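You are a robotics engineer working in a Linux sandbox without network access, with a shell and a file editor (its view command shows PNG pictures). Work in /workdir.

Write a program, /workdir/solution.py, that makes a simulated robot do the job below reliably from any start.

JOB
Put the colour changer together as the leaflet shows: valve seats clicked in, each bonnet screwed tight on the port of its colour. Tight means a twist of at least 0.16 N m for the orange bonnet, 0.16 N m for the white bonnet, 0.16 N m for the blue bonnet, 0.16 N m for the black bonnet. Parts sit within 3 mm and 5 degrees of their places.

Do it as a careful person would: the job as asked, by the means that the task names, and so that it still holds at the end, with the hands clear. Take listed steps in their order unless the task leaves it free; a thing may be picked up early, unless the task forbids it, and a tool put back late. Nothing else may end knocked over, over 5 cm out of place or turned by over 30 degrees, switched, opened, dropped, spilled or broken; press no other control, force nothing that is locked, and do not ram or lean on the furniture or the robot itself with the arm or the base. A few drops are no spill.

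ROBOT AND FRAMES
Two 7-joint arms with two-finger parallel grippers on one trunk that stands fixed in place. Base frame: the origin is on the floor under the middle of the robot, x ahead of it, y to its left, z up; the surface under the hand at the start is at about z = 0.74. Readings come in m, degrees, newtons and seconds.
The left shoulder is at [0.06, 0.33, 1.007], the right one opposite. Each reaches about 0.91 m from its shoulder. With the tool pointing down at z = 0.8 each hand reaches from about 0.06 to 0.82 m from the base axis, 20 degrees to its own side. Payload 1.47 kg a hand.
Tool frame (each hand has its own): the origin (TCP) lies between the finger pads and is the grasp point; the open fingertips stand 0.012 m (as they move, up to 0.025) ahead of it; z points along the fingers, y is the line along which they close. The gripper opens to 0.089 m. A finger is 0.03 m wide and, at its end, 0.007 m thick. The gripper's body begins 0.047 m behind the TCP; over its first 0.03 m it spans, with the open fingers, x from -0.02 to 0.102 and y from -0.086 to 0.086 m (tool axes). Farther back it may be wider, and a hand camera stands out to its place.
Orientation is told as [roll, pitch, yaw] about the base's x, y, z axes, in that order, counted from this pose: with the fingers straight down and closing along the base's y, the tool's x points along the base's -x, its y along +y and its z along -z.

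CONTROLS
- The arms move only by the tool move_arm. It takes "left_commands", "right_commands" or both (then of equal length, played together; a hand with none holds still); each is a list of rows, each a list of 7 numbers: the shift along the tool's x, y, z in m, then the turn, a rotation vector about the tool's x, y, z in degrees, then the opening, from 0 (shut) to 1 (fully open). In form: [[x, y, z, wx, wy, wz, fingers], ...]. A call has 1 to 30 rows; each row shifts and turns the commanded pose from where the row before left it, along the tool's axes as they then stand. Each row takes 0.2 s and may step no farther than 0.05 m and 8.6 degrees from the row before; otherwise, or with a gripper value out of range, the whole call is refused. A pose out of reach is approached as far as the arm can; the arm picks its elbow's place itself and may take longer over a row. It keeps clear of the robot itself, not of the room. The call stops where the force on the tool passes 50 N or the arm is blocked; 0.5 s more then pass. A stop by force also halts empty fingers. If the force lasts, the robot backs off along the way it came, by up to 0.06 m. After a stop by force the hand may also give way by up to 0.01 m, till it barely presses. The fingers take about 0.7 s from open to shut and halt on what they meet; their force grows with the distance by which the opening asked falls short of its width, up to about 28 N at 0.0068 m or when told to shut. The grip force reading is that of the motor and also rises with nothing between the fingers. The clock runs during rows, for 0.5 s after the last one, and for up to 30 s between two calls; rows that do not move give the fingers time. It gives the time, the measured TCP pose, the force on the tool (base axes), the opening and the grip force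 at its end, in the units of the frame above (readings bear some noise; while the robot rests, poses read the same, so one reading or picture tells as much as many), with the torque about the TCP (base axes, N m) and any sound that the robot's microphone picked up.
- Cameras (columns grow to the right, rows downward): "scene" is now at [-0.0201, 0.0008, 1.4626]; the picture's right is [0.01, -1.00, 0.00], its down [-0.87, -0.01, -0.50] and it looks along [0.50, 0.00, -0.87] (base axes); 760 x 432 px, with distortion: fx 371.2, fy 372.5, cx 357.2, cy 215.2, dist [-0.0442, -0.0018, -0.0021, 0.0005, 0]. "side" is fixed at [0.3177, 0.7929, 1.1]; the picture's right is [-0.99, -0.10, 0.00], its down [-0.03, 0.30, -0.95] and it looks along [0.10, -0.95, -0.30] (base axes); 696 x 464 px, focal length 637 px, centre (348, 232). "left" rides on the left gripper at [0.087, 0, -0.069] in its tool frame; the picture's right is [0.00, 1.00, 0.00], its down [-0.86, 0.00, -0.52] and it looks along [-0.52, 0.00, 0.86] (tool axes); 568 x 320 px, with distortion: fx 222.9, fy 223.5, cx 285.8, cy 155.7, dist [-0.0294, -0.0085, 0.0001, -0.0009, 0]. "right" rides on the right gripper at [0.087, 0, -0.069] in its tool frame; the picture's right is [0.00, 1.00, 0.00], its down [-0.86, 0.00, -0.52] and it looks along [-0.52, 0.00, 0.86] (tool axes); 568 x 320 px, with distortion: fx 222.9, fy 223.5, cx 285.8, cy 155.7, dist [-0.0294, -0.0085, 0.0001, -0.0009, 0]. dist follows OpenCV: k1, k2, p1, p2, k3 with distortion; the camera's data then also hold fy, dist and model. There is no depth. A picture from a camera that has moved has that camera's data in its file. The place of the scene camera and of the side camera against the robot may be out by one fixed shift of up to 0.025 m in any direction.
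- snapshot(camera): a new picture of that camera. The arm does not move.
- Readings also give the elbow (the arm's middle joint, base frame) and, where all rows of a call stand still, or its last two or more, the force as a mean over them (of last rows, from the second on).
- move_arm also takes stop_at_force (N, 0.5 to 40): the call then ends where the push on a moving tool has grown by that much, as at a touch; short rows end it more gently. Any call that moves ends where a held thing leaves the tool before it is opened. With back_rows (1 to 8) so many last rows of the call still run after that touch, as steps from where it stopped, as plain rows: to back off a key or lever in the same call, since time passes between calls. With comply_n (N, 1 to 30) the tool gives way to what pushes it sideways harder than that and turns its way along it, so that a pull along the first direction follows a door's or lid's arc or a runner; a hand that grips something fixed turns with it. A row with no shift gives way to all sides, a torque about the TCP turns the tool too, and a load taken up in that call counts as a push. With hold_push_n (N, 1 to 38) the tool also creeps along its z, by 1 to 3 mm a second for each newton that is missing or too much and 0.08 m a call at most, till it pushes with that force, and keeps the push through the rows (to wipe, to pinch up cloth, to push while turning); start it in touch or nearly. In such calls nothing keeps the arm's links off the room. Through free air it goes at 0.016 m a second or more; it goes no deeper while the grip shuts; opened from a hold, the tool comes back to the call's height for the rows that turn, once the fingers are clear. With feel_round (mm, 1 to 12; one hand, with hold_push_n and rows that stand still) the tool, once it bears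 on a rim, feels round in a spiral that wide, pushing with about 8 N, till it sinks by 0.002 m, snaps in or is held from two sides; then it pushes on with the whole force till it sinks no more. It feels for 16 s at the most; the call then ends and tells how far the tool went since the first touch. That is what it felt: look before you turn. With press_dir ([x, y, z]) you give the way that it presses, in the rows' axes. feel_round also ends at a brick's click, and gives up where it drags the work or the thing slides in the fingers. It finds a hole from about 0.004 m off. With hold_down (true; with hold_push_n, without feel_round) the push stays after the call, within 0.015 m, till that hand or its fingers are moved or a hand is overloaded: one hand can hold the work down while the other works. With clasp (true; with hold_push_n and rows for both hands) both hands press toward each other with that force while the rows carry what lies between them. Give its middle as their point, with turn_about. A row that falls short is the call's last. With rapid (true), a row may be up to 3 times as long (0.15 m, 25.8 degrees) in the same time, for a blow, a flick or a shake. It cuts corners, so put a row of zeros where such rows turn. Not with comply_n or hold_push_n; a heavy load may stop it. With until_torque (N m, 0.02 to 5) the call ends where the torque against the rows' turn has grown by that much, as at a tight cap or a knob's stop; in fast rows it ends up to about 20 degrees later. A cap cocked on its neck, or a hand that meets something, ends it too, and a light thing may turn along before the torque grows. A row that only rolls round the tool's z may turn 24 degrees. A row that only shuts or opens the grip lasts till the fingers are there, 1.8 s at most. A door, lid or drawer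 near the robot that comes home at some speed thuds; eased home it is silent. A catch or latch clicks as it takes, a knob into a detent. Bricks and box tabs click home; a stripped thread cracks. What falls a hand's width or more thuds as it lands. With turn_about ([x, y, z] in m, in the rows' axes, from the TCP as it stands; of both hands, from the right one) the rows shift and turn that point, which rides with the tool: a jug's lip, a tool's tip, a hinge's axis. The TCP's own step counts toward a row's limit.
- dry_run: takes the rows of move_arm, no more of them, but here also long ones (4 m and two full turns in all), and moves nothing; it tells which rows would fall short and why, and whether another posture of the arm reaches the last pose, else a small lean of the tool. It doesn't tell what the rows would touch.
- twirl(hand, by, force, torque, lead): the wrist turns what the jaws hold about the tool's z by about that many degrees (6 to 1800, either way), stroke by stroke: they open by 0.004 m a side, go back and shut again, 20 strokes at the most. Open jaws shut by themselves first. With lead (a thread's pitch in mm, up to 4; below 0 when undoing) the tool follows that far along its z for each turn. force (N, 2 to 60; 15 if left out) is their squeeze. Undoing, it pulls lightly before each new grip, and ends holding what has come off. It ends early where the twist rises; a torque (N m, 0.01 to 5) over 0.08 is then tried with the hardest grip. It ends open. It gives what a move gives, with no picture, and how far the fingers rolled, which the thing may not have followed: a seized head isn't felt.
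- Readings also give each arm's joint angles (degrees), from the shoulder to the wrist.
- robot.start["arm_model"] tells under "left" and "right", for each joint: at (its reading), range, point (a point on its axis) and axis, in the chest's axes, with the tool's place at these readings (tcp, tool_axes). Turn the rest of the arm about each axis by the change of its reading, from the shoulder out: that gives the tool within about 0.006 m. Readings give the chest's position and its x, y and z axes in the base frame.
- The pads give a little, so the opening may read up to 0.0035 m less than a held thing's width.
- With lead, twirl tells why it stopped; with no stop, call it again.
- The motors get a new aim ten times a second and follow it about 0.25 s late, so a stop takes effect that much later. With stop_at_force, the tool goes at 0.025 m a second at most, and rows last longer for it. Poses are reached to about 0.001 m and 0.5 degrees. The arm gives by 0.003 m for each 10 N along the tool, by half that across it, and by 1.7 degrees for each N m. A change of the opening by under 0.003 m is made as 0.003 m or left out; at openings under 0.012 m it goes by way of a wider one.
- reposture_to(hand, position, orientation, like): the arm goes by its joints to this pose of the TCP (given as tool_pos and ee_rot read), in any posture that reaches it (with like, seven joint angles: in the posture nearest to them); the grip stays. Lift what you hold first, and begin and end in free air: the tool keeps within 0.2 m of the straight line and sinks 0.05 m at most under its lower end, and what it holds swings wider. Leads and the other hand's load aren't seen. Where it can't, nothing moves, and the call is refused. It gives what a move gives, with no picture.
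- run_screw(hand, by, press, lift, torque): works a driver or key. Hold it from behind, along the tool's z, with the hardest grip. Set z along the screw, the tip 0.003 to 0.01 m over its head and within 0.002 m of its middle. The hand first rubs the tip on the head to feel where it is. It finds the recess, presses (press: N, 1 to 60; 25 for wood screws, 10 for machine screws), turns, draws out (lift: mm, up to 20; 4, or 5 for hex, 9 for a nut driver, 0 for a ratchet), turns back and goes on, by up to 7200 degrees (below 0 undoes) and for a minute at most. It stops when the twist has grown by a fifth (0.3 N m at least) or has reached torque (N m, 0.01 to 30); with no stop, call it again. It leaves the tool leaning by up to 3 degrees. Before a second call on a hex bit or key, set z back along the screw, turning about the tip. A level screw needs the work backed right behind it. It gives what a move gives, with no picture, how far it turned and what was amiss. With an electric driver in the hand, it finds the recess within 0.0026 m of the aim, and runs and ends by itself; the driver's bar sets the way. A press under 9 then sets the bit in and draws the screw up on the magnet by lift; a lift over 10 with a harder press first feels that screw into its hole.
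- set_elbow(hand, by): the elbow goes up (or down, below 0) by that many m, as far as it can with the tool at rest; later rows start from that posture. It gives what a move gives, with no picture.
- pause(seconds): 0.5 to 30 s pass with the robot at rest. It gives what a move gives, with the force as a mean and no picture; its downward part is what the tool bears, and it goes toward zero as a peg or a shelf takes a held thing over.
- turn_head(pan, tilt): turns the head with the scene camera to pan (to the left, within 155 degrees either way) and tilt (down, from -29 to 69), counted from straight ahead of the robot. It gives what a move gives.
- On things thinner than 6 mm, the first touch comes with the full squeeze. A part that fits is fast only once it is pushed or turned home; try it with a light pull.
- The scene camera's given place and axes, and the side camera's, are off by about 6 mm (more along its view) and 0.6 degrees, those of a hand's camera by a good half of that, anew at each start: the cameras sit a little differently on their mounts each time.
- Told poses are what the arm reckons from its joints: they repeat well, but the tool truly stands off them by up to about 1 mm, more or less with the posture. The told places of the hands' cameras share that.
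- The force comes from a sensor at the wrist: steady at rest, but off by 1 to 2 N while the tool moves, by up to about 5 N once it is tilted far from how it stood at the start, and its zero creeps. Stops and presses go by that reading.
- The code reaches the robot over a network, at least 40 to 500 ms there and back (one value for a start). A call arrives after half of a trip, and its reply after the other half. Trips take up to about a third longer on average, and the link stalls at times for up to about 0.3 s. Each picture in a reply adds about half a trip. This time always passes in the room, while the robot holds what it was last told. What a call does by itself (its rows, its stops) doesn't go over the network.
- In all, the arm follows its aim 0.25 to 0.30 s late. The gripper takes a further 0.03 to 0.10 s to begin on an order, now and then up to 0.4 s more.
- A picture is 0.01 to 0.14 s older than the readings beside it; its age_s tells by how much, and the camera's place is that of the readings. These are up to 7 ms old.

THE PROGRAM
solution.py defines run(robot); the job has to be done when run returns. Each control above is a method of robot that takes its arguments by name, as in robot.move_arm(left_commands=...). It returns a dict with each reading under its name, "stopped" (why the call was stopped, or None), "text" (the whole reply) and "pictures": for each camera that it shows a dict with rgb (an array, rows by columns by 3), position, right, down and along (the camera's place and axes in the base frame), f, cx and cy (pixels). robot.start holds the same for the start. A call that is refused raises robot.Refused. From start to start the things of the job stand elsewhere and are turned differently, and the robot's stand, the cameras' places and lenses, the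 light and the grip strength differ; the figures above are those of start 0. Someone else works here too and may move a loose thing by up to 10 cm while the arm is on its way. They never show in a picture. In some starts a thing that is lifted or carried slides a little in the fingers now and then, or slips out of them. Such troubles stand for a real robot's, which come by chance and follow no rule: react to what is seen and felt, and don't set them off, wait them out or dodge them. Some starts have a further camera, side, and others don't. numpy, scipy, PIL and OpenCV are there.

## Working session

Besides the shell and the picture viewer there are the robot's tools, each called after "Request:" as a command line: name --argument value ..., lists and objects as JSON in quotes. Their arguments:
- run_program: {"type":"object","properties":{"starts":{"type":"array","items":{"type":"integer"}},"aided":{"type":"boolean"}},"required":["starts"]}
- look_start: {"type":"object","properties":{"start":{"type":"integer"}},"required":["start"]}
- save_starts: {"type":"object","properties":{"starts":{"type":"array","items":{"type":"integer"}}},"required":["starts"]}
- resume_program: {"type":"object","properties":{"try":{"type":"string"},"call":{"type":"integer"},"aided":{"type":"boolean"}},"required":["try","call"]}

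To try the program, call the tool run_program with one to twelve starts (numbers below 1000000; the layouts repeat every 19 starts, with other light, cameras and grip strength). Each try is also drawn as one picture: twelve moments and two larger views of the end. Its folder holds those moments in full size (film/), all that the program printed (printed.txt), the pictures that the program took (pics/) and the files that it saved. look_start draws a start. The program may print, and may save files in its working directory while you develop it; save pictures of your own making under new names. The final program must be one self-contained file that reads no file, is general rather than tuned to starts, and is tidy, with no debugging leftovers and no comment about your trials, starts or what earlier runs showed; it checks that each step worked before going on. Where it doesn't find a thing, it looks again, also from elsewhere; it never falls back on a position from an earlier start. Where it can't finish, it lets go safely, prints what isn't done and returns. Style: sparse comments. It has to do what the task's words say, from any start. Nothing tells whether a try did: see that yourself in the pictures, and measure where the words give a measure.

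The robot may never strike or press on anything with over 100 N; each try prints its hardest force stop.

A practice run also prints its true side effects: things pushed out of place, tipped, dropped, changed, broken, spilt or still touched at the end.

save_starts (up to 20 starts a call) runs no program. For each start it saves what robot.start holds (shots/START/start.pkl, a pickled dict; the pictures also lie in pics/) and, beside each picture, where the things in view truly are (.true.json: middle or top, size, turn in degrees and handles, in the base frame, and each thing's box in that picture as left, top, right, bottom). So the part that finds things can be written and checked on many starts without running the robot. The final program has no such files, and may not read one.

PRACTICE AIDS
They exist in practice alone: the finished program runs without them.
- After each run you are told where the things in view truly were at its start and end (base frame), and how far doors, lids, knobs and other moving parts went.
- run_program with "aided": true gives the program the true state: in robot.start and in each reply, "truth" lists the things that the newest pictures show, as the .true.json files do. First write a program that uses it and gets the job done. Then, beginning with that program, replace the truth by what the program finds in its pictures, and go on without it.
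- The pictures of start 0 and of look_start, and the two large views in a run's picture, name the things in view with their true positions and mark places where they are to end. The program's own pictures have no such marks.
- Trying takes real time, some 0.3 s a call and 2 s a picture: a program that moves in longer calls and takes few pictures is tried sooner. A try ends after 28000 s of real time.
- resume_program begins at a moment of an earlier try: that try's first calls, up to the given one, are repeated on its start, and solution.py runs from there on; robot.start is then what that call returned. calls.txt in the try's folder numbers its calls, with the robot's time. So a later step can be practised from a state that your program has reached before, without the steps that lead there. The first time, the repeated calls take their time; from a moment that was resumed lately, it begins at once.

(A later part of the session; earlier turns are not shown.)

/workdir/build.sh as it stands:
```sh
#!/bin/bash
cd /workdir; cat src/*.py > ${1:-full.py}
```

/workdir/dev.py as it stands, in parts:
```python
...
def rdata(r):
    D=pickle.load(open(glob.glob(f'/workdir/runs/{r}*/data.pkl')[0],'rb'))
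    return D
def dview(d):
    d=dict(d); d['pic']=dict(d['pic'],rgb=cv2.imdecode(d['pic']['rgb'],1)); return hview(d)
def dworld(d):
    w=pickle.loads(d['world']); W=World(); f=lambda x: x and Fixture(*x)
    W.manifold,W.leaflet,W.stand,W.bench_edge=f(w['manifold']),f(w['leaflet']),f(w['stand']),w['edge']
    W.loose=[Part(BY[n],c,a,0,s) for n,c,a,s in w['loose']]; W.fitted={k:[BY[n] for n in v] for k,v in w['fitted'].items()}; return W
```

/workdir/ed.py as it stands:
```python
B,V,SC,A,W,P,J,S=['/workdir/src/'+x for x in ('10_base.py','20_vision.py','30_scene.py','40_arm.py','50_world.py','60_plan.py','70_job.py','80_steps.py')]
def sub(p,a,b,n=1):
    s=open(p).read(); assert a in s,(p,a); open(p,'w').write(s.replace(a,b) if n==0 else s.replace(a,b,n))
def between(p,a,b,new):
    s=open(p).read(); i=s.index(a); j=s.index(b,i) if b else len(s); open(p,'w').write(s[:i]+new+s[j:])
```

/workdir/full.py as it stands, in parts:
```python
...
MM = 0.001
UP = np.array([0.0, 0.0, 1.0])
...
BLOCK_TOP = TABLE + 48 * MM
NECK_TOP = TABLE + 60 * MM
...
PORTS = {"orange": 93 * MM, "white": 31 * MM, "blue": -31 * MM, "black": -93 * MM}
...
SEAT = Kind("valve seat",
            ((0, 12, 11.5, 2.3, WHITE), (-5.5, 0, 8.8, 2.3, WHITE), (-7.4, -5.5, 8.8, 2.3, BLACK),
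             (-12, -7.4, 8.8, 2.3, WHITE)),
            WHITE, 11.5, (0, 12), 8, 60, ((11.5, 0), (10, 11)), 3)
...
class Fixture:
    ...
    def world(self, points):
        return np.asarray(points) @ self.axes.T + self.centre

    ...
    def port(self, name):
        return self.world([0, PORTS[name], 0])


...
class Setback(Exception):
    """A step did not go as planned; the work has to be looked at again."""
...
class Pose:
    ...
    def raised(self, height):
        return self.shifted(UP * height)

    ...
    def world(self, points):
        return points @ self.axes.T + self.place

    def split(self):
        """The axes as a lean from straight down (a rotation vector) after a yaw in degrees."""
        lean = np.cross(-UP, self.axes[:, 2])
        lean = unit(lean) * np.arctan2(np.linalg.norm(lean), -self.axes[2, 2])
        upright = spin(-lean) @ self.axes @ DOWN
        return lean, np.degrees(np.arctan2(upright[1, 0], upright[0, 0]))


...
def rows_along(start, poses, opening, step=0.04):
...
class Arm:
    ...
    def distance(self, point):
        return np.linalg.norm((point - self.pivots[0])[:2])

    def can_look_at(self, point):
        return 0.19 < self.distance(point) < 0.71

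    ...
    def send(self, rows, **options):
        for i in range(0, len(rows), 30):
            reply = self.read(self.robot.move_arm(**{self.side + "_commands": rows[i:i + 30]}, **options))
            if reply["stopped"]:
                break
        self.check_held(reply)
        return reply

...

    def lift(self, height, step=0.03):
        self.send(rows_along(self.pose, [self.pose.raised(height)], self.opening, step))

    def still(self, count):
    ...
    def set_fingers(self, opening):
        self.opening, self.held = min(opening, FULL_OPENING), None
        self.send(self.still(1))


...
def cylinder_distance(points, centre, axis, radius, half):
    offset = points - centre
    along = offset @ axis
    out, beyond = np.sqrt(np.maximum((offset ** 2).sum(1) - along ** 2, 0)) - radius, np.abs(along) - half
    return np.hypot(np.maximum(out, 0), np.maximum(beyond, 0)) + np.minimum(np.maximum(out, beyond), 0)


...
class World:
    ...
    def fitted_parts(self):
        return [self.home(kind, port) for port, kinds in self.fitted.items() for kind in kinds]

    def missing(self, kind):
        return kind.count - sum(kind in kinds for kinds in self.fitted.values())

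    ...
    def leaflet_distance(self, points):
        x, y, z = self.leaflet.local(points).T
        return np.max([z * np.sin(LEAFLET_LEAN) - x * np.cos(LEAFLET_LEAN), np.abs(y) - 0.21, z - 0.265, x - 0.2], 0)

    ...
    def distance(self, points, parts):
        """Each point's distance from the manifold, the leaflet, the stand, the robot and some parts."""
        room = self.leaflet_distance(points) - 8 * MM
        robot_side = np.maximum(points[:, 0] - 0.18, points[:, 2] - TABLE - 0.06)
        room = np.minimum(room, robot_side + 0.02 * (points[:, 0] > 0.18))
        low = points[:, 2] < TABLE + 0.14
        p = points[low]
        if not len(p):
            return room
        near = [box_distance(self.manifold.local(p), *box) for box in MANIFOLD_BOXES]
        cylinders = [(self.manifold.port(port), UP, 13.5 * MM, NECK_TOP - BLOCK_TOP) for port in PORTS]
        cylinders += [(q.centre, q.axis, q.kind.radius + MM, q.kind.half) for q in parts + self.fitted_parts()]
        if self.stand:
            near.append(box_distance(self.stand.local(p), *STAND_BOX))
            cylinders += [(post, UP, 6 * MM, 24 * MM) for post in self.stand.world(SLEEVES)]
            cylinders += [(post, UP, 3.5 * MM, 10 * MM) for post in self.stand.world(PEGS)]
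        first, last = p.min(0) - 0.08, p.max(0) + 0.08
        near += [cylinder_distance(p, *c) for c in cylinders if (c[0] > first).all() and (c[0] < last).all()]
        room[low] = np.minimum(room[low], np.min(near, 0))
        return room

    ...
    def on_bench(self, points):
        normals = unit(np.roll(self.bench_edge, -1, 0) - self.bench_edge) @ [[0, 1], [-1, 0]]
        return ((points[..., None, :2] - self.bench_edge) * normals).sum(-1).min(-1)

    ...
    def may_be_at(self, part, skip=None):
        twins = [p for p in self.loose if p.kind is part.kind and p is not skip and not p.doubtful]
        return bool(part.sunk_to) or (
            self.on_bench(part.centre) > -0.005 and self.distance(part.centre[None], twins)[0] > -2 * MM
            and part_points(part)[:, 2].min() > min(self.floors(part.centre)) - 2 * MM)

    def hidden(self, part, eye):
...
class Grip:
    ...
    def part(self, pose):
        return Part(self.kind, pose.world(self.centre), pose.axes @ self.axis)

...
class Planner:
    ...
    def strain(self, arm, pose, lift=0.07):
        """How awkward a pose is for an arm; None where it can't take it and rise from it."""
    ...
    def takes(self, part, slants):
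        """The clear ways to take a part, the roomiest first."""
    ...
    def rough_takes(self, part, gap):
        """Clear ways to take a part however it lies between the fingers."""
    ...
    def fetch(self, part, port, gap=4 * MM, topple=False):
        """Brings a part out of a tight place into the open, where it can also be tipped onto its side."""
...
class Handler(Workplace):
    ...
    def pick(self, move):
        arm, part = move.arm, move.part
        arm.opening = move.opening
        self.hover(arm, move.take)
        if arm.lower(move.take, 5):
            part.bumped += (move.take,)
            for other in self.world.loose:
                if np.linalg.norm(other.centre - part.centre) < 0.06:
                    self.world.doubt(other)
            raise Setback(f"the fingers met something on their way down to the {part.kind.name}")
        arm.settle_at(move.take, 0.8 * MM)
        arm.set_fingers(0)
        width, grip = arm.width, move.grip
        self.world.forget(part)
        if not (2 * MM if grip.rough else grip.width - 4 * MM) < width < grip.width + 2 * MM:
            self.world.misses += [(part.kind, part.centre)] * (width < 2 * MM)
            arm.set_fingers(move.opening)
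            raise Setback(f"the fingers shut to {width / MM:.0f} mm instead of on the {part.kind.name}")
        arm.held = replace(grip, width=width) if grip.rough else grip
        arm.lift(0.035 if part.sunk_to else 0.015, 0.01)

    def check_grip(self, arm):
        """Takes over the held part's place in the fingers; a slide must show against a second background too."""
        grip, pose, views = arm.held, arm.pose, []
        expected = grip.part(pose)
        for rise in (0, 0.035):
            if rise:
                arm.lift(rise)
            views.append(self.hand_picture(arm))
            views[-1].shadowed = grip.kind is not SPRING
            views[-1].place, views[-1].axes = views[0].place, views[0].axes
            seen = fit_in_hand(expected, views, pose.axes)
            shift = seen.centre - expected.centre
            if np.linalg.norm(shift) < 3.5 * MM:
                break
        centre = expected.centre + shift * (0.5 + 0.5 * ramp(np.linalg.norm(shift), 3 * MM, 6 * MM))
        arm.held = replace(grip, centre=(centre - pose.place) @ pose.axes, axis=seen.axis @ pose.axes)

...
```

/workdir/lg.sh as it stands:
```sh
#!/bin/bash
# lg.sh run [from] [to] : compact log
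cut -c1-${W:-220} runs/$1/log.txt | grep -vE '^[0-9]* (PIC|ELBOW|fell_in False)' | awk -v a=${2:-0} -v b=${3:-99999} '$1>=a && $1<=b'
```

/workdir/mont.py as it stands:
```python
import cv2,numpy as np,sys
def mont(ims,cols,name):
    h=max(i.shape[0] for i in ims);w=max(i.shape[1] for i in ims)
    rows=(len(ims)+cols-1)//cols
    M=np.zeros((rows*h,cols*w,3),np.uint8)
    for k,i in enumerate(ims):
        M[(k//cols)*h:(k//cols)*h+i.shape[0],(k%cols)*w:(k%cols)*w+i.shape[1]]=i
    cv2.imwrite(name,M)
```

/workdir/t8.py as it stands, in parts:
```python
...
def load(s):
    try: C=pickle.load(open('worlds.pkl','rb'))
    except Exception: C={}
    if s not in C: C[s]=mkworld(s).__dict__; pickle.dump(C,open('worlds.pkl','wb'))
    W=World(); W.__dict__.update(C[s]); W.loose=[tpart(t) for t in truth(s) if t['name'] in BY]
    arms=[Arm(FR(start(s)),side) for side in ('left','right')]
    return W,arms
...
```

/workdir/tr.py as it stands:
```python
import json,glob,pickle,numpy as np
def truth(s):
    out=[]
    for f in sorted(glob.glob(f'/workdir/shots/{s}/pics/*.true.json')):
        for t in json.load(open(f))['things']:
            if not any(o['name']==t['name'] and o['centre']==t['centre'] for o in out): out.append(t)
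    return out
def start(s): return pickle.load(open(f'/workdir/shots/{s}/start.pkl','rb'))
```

```bash
cd /workdir; W=190 ./lg.sh 030_start73 0 2000 | grep -v "^[0-9]* *detect" | awk '$1>230' | head -60
```

```text
243 examine <valve seat [394.2  17.8 750.5] t90 s0.40 err [ 0.2 -1.2 -0.5] tilt 90/90>
243 prepare <move left sl80 L0 op34 port1 short0 c2.2 roll 245>251 put[575.1  77.4 823.1] <valve seat [394.2  17.8 750.5] t90 s0.48 err [ 0.2 -1.2 -0.5] tilt 90/90>>
261   pick l stop_=5 [414.5  27.4 769. ] F [ 0.  -0.1  0.2] tz 0.0 w 0.0336  
264 TESTDROP
270 EXC enter Setback('the valve seat slipped out of the left hand')
270 EXC advance Setback('the valve seat slipped out of the left hand')
286 examine <valve seat [459.3   0.1 750.5] t90 s0.38 err [ 0.3 -0.9 -0.5] tilt 90/90>
303 examine <valve seat [459.3   0.1 750.4] t90 s0.37 err [ 0.3 -0.9 -0.6] tilt 90/90>
303 prepare <move left sl80 L0 op34 port1 short0 c2.9 roll 312>251 put[575.1  77.4 823.1] <valve seat [459.3   0.1 750.4] t90 s0.47 err [ 0.3 -0.9 -0.6] tilt 90/90>>
322   pick l stop_=5 [457.9  22.4 770. ] F [ 0.1  0.1 -0.1] tz -0.01 w 0.0336  
332 check_grip <valve seat [513.4  89.4 809.4] t0 s0.00 err [ 0.4 -0.6 -0.6] tilt 0/0>
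341   feel_way_in l stop_=4 [575.3  77.3 832.8] F [-0.2  0.4 -0.3] tz -0.04 w 0.0212  14 :  
344   feel_way_in l hold_=8 feel_=5 [575.5  77.4 823.9] F [-0.9  0.6  0.8] tz -0.03 w 0.0212  10 : it sank    since the first touch=[0.0001, -0.0001, -0.0088]
344 enter 0.0008
356   touch l stop_=3 [588.   90.6 838.1] F [ 0.2 -0.1  0.5] tz -0.01 w 0.0  14 :  
358   feel_top l hold_=6.0 [588.2  90.5 838. ] F [-1.1  0.9  6.2] tz -0.01 w 0.0  
360   feel_top l hold_=12.0 [588.1  90.7 837.9] F [-1.9  0.8 11.5] tz -0.02 w 0.0  
362   feel_top l hold_=18.0 [587.5  90.8 836.9] F [-1.6  0.7 17.7] tz -0.02 w 0.0  snap
364   feel_top l hold_=6.0 [587.6  90.7 836.9] F [-0.1 -0.5  5.9] tz -0.01 w 0.0  
366   feel_top l hold_=2 [587.4  90.7 836.9] F [0.3 0.  2.5] tz 0.0 w 0.0  
367 feel_top 0.0006
367 advance DONE valve seat white
389 examine <valve seat [535.5 170.8 750. ] t79 s0.42 err [ 0.5 -0.2  0. ] tilt 79/79>
389 prepare <move left sl0 L1 op44 port0 short2 c2.9 roll 199>190 put[464.2 260.5 772.5] <valve seat [535.5 170.8 750. ] t79 s0.44 err [ 0.5 -0.2  0. ] tilt 79/79>>
403   pick l stop_=5 [526.  166.5 768.9] F [ 0.1 -0.1  0.1] tz -0.01 w 0.0439  
411   set_down l stop_=3 [464.2 260.2 772.2] F [ 0.1 -0.2 -0.2] tz -0.01 w 0.0283  
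414 advance 
429 examine <valve seat [473.8 262.7 749.8] t79 s0.39 err [-0.2 -1.3 -0.2] tilt 79/79>
429 prepare <move left sl80 L0 op34 port1 short0 c2.6 roll 83>256 put[575.4  15.4 823.1] <valve seat [473.8 262.7 749.8] t79 s0.00 err [-0.2 -1.3 -0.2] tilt 79/79>>
441   pick l stop_=5 [468.2 244.  771.6] F [ 0.   0.1 -0.1] tz -0.01 w 0.034  
452 check_grip <valve seat [515.   27.7 807.3] t0 s0.00 err [-7.  -7.3 -9.7] tilt 0/64>
461   feel_way_in l stop_=4 [574.9  15.2 821.7] F [-0.4 -0.5  0.1] tz -0.06 w 0.0173  20 :  
461 enter -0.0008
473   touch l stop_=3 [588.3  28.8 829.6] F [ 0.  -0.1 -0.2] tz -0.01 w 0.0  
474 feel_top -0.0067
474 EXC advance Setback('the valve seat is felt -7 mm off its height')
498 examine <valve seat [641.4  59.4 750.6] t90 s0.37 err [ 0.4 -1.6 -0.4] tilt 90/90>
514 examine <valve seat [646.9  55.7 751.6] t90 s0.33 err [ 5.9 -5.3  0.6] tilt 90/90>
514 EXC prepare Setback('there is no way to take the valve seat')
514 EXC advance Setback('there is no way to take the valve seat')
534 examine <valve seat [641.3  59.2 750.6] t90 s0.28 err [ 0.3 -1.8 -0.4] tilt 90/90>
534 EXC prepare Setback('there is no way to take the valve seat')
534 EXC advance Setback('there is no way to take the valve seat')
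554 examine <valve seat [641.9  60.1 750.5] t90 s0.32 err [ 0.9 -0.9 -0.5] tilt 90/90>
554 EXC prepare Setback('there is no way to take the valve seat')
554 EXC advance Setback('there is no way to take the valve seat')
574 examine <valve seat [647.2  56.1 751.5] t90 s0.32 err [ 6.2 -4.9  0.5] tilt 90/90>
574 EXC prepare Setback('there is no way to take the valve seat')
574 EXC advance Setback('there is no way to take the valve seat')
594 examine <valve seat [641.3  59.6 750.3] t90 s0.30 err [ 0.3 -1.4 -0.7] tilt 90/90>
594 EXC prepare Setback('there is no way to take the valve seat')
594 EXC advance Setback('there is no way to take the valve seat')
613 examine <valve seat [647.3  56.2 751.7] t90 s0.30 err [ 6.3 -4.8  0.7] tilt 90/90>
613 EXC prepare Setback('there is no way to take the valve seat')
613 EXC advance Setback('there is no way to take the valve seat')
633 examine <valve seat [641.5  59.5 750.3] t90 s0.30 err [ 0.5 -1.5 -0.7] tilt 90/90>
633 EXC prepare Setback('there is no way to take the valve seat')
633 EXC advance Setback('there is no way to take the valve seat')
652 examine <valve seat [641.3  59.8 750.5] t90 s0.31 err [ 0.3 -1.2 -0.5] tilt 90/90>
652 EXC prepare Setback('there is no way to take the valve seat')
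```

```bash
cd /workdir; for s in 61 62; do W=190 ./lg.sh 030_start$s 0 2000 | grep -E "prepare|TESTDROP|DONE|passed" | cut -c1-170; echo; done
```

```text
73 prepare <move left sl0 L0 op34 port1 short0 c0.6 roll 201>197 put[637.3 152.8 829. ] <valve seat [485.2  25.8 751.7] t0 s0.44 err [-0.8 -0.2 -0.3] tilt 0/0>>
84 TESTDROP
117 prepare <move left sl0 L0 op34 port1 short0 c0.6 roll 308>302 put[637.3 152.8 829. ] <valve seat [577.9 391.8 751.7] t0 s0.38 err [-0.1 -0.2 -0.3] tilt 0/0>>
125 TESTDROP
168 prepare <move left sl0 L0 op34 port1 short0 c0.6 roll 277>272 put[637.3 152.8 829. ] <valve seat [ 398.4 -108.1  751.7] t0 s0.42 err [-0.6 -0.1 -0.3] tilt 0/0>>
178 TESTDROP
204 prepare <move left sl0 L0 op34 port1 short0 c1.2 roll 92>92 put[637.3 152.8 829. ] <valve seat [500.   52.7 751.5] t0 s0.51 err [-1.  -0.3 -0.5] tilt 0/0>>
246 advance DONE valve seat orange
267 prepare <move left sl-45 L0 op46 port0 short0 c1.1 roll 232>284 put[504.9  82.7 798.7] <black bonnet [530.4  91.  757.1] t90 s0.74 err [0.4 0.  0.1] tilt 90/90>>
356 prepare <move right sl0 L0 op30 port0 short9 c2.5 roll 140>129 put[427.5 118.2 769.4] <valve seat [577.9 107.  751.1] t178 s0.40 err [-0.1 -1.  -0.9] tilt 178/180>>
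403 prepare <move right sl80 L0 op34 port1 short0 c2.0 roll 122>113 put[622.   99.7 823.1] <valve seat [431.5 119.  749.9] t79 s0.00 err [ 0.5 -0.  -0.1] tilt 79/79>>
471 advance DONE valve seat white
482 prepare <move left sl0 L0 op30 port0 short9 c0.7 roll 95>95 put[561.6 288.4 769.3] <valve seat [564.9 287.8 751.1] t180 s0.37 err [-1.1 -1.2 -0.9] tilt 180/180>>
525 prepare <move left sl-45 L0 op34 port1 short4 c2.9 roll 279>326 put[626.1  48.1 819.8] <valve seat [563.5 287.5 749.9] t90 s0.00 err [-0.5 -1.5 -1.1] tilt 90/90>>
540 TESTDROP
594 prepare <move left sl-45 L0 op34 port1 short4 c2.9 roll 273>266 put[648.4  48.1 819.8] <valve seat [557.1 285.5 750.2] t90 s0.30 err [-0.9 -1.5 -0.8] tilt 90/90>>
612 TESTDROP
651 prepare <move left sl0 L1 op42 port0 short2 c2.0 roll 214>201 put[517.5 150.3 772.1] <valve seat [582.3 -12.6 749.4] t80 s0.38 err [-0.7 -0.6 -0.6] tilt 80/79>>
690 prepare <move left sl80 L0 op34 port1 short0 c2.6 roll 111>224 put[619.6  24.1 823.1] <valve seat [524.8 151.5 749.2] t79 s0.00 err [-1.2 -0.5 -0.8] tilt 79/79>>
704 TESTDROP
733 prepare <move left sl0 L0 op31 port0 short9 c2.2 roll 194>95 put[561.6 288.4 769.3] <valve seat [542.1  62.8 751.1] t180 s0.50 >>
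772 prepare <move left sl0 L0 op31 port0 short9 c0.4 roll 98>95 put[561.6 288.4 769.3] <valve seat [526.7 133.9 751.1] t180 s0.36 err [-0.3 -0.1 -0.9] tilt 180/180>>
783 TESTDROP
814 prepare <move left sl-45 L0 op34 port1 short4 c2.5 roll 110>90 put[626.1   9.5 819.8] <valve seat [541.7 160.3 749.7] t79 s0.42 err [-0.3  0.3 -0.3] tilt 79/79>>
828 TESTDROP
862 prepare <move left sl90 L1 op35 port0 short3 c5.1 roll 194>110 put[525.6 163.3 772. ] <valve seat [581.9  53.  750.2] t90 s0.38 err [-0.1 -1.  -0.8] tilt 90/90>>
880 TESTDROP
925 prepare <move right sl80 L0 op34 port1 short0 c2.9 roll 312>255 put[642.8  11.  823.1] <valve seat [533.4 150.9 750.3] t90 s0.39 err [ 0.4 -0.1 -0.7] tilt 90/90>>
980 advance DONE valve seat blue

64 prepare <move left sl0 L0 op34 port1 short0 c0.6 roll 61>68 put[588.4 102.7 829. ] <valve seat [345.3  29.6 751.9] t0 s0.47 err [ 0.3 -0.4 -0.1] tilt 0/0>>
76 TESTDROP
120 prepare <move left sl0 L0 op30 port0 short9 c3.7 roll 31>118 put[472.3 108.  776.9] <valve seat [536.2  51.8 751.6] t180 s0.49 err [ 0.2 -0.2 -0.4] tilt 180/180>>
161 prepare <move left sl80 L0 op34 port1 short0 c2.1 roll 126>96 put[593.1 120.3 823.1] <valve seat [466.7  95.1 750.2] t90 s0.00 err [-0.3 -0.9 -0.8] tilt 90/90>>
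185 TESTDROP
279 prepare <move left sl0 L0 op31 port0 short9 c4.4 roll 220>119 put[480.   97.6 780.6] <valve seat [605.1  61.4 799.3] t180 s0.22 err [ 0.1 -0.6 -0.7] tilt 180/180>>
332 prepare <move left sl80 L0 op34 port1 short0 c2.1 roll 120>96 put[593.1 120.3 823.1] <valve seat [474.4 103.6 750.4] t80 s0.00 err [ 0.4 -1.4 -0.6] tilt 80/90>>
391 advance DONE valve seat orange
395 prepare <move left sl0 L0 op34 port1 short0 c0.6 roll 101>104 put[588.4  40.7 829. ] <valve seat [333.4 -81.  752. ] t0 s0.52 err [ 0.4 -1.   0. ] tilt 0/0>>
405 TESTDROP
444 prepare <move left sl80 L0 op34 port1 short0 c2.5 roll 323>255 put[575.5  27.8 823.1] <valve seat [503.9  75.  749.6] t79 s0.33 err [-0.1 -0.  -0.4] tilt 79/79>>
464 TESTDROP
502 prepare <move left sl0 L0 op31 port0 short9 c3.7 roll 42>119 put[480.   97.6 780.6] <valve seat [535.3  97.2 751.4] t180 s0.37 err [ 0.3  0.2 -0.6] tilt 180/180>>
546 prepare <move left sl80 L0 op34 port1 short0 c2.7 roll 121>255 put[575.5  27.8 823.1] <valve seat [484.  100.1 749.8] t79 s0.00 err [ 0.  -0.9 -0.2] tilt 79/79>>
565 TESTDROP
607 prepare <move left sl45 L0 op34 port1 short4 c4.3 roll 80>87 put[599.5  60.  819.8] <valve seat [471.6  40.9 749.6] t79 s0.33 err [-0.4 -0.1 -0.4] tilt 79/79>>
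656 advance DONE valve seat white
660 prepare <move left sl0 L0 op34 port1 short0 c0.6 roll 88>94 put[588.4 -21.3 829. ] <valve seat [ 367.3 -155.9  751.9] t0 s0.46 err [ 0.3 -0.9 -0.1] tilt 0/0>>
672 TESTDROP
752 prepare <move right sl-45 L0 op34 port1 short4 c4.6 roll 250>268 put[577.   -1.3 819.8] <valve seat [ 404.6 -178.6  749.3] t79 s0.28 err [-0.4  0.4 -0.7] tilt 79/79>>
768 TESTDROP
807 prepare <move right sl0 L1 op43 port0 short2 c4.2 roll 207>195 put[472.6  83.  783. ] <valve seat [470.4 -67.5 749.5] t79 s0.38 err [-0.6  0.5 -0.5] tilt 79/79>>
818   pick r [465.2 -71.6 782.7] F [-0.2 -0.1  0. ] tz 0.01 w 0.0155  1 : the force on the tool passed its limit at 51 N (the readings are from after the stop) 
846 prepare <move right sl80 L0 op34 port1 short0 c1.7 roll 284>256 put[592.8 -38.2 823.1] <valve seat [479.1  87.4 749.7] t79 s0.00 err [ 0.1  0.4 -0.3] tilt 79/79>>
863 TESTDROP
908 prepare <move right sl110 L0 op34 port0 short1 c4.2 roll 107>315 put[474.5  88.  775.6] <valve seat [513.7   4.7 749.7] t90 s0.34 err [-0.3  0.7 -1.3] tilt 90/90>>
928 TESTDROP
960 prepare <move right sl0 L1 op44 port0 short2 c2.1 roll 202>195 put[487.7  93.7 772.3] <valve seat [493.4   7.9 749.4] t79 s0.32 err [ 0.4 -0.1 -0.6] tilt 79/79>>
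998 prepare <move right sl80 L0 op34 port1 short0 c3.1 roll 106>118 put[572.3 -11.5 823.1] <valve seat [483.   86.9 749.3] t79 s0.00 err [ 0.  -0.1 -0.7] tilt 79/79>>
1057 advance DONE valve seat blue
```

```bash
cd /workdir; cat > t26.py <<'E'
from t8 import *
D=rdata('030_start73'); d=D[-3]
W0,arms=load(73%19); W=dworld(d); W.bare_cells=W0.bare_cells; P=Planner(W,arms)
print(W.manifold.centre,W.leaflet.centre,np.degrees(W.leaflet.yaw))
p=[q for q in W.loose if q.kind is SEAT][0]; print(p.centre,p.axis,W.leaflet_distance(p.centre[None]))
T=P.takes(p,lambda g:True); print(len(T),collections.Counter(t[1].slant for t in T))
R=P.rough_takes(p,4*MM); print(len(R))
for c,g,o,pose in R[:8]: print(round(c,1),round(o,3),pose.split(),[(a.can_look_at(p.centre),P.strain(a,pose)) for a in arms])
print(P.fetch(p,'blue'))
print(len(D)); 
for i in range(len(D)-4,len(D)): print(i,D[i]['tag'],D[i]['cam'])
E
python3 t26.py; python3 - <<'E'
import sys; sys.path.insert(0,'/workdir')
from dev import *
D=rdata('030_start73'); mont([dview(d).rgb[...,::-1].copy() for d in D[-4:]],2,'/workdir/v/a.png')
E
```

```text
[0.5881 0.0593 0.7881] [0.6625 0.0613 0.7402] 4.9414536839150385
[0.6475 0.0555 0.7515] [-0.9847 -0.1745 -0.0021] [0.0189]
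0 Counter()
0
None
90
86 advance/prepare/locate/examine/look left
87 advance/prepare/locate/examine/look left
88 advance/prepare/locate/examine/look left
89 advance/prepare/locate/examine/look left
```

View /workdir/v/a.png

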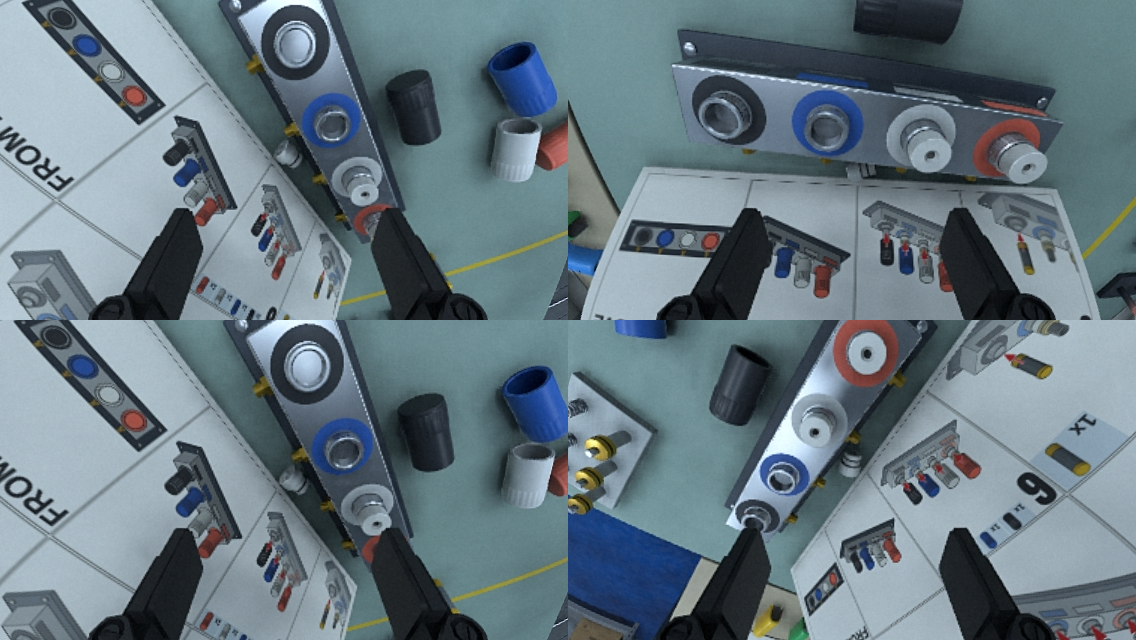

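```bash
cd /workdir; cat > /tmp/e.py <<'E'
import sys; sys.path.insert(0,'/workdir')
from ed import *
sub(A,'''    def lift(self, height, step=0.03):
        self.send(rows_along(self.pose, [self.pose.raised(height)], self.opening, step))
''','''    def lift(self, height, step=0.03, **options):
        return self.send(rows_along(self.pose, [self.pose.raised(height)], self.opening, step), **options)
''')
sub(S,'''        arm.lift(0.035 if part.sunk_to else 0.015, 0.01)
''','''        pull = 35 if part.sunk_to >= NECK_TOP else 12
        if arm.lift(0.035 if part.sunk_to else 0.015, 0.005, stop_at_force=pull)["stopped"]:
            self.world.misses += [(part.kind, part.centre)] * 2
            arm.set_fingers(move.opening)
            raise Setback(f"what the fingers took for the {part.kind.name} does not come away")
''')
sub(S,'''        for rise in (0, 0.035):
            if rise:
''','''        if arm.width < grip.width - 4 * MM:
            raise Setback(f"the {grip.kind.name} has turned in the fingers")
        for rise in (0, 0.035):
            if rise:
''')
sub(W,'''        twins = [p for p in self.loose if p.kind is part.kind and p is not skip and not p.doubtful]
        return bool(part.sunk_to) or (
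            self.on_bench(part.centre) > -0.005 and self.distance(part.centre[None], twins)[0] > -2 * MM
''','''        twins = [p for p in self.loose if p.kind is part.kind and p is not skip and not p.doubtful]
        return bool(part.sunk_to) or (
            self.on_bench(part.centre) > -0.005 and self.distance(part.centre[None], twins)[0] > -2 * MM
            and min(cylinder_distance(part.centre[None], *neck)[0] for neck in self.necks()) > 2 * MM
''')
sub(W,'''        cylinders = [(self.manifold.port(port), UP, 13.5 * MM, NECK_TOP - BLOCK_TOP) for port in PORTS]
        cylinders += [(q.centre, q.axis, q.kind.radius + MM, q.kind.half) for q in parts + self.fitted_parts()]
''','''        cylinders = self.necks()
        cylinders += [(q.centre, q.axis, q.kind.radius + MM, q.kind.half) for q in parts + self.fitted_parts()]
''')
sub(W,'''    def missing(self, kind):''','''    def necks(self):
        return [(self.manifold.port(port), UP, 13.5 * MM, NECK_TOP - BLOCK_TOP) for port in PORTS]

    def missing(self, kind):''')
E
python3 /tmp/e.py; ./build.sh; python3 unused.py; awk 'length>120' full.py
grep -h -E "feel_way_in . stop" runs/027_*/log.txt | grep -o "w 0\.0[0-9]*" | sort | uniq -c | awk '{printf "%s:%s ",$3,$1}'
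```

```text
never read: ['_', 'run']
undefined: []
0.0143:2 0.0144:9 0.0145:2 0.0147:8 0.0148:5 0.0149:8 0.015:2 0.0175:4 0.0176:3 0.0177:3 0.0211:1 0.0212:2 0.0213:1 0.0216:2 0.0218:1 0.0219:1 0.022:3 0.0221:1 0.0223:5 0.0224:17 0.0227:12 0.0228:11 0.0229:3 0.0343:4 0.0344:3 0.0345:1 0.0347:20 0.0348:4 0.0349:4 0.035:4 
```

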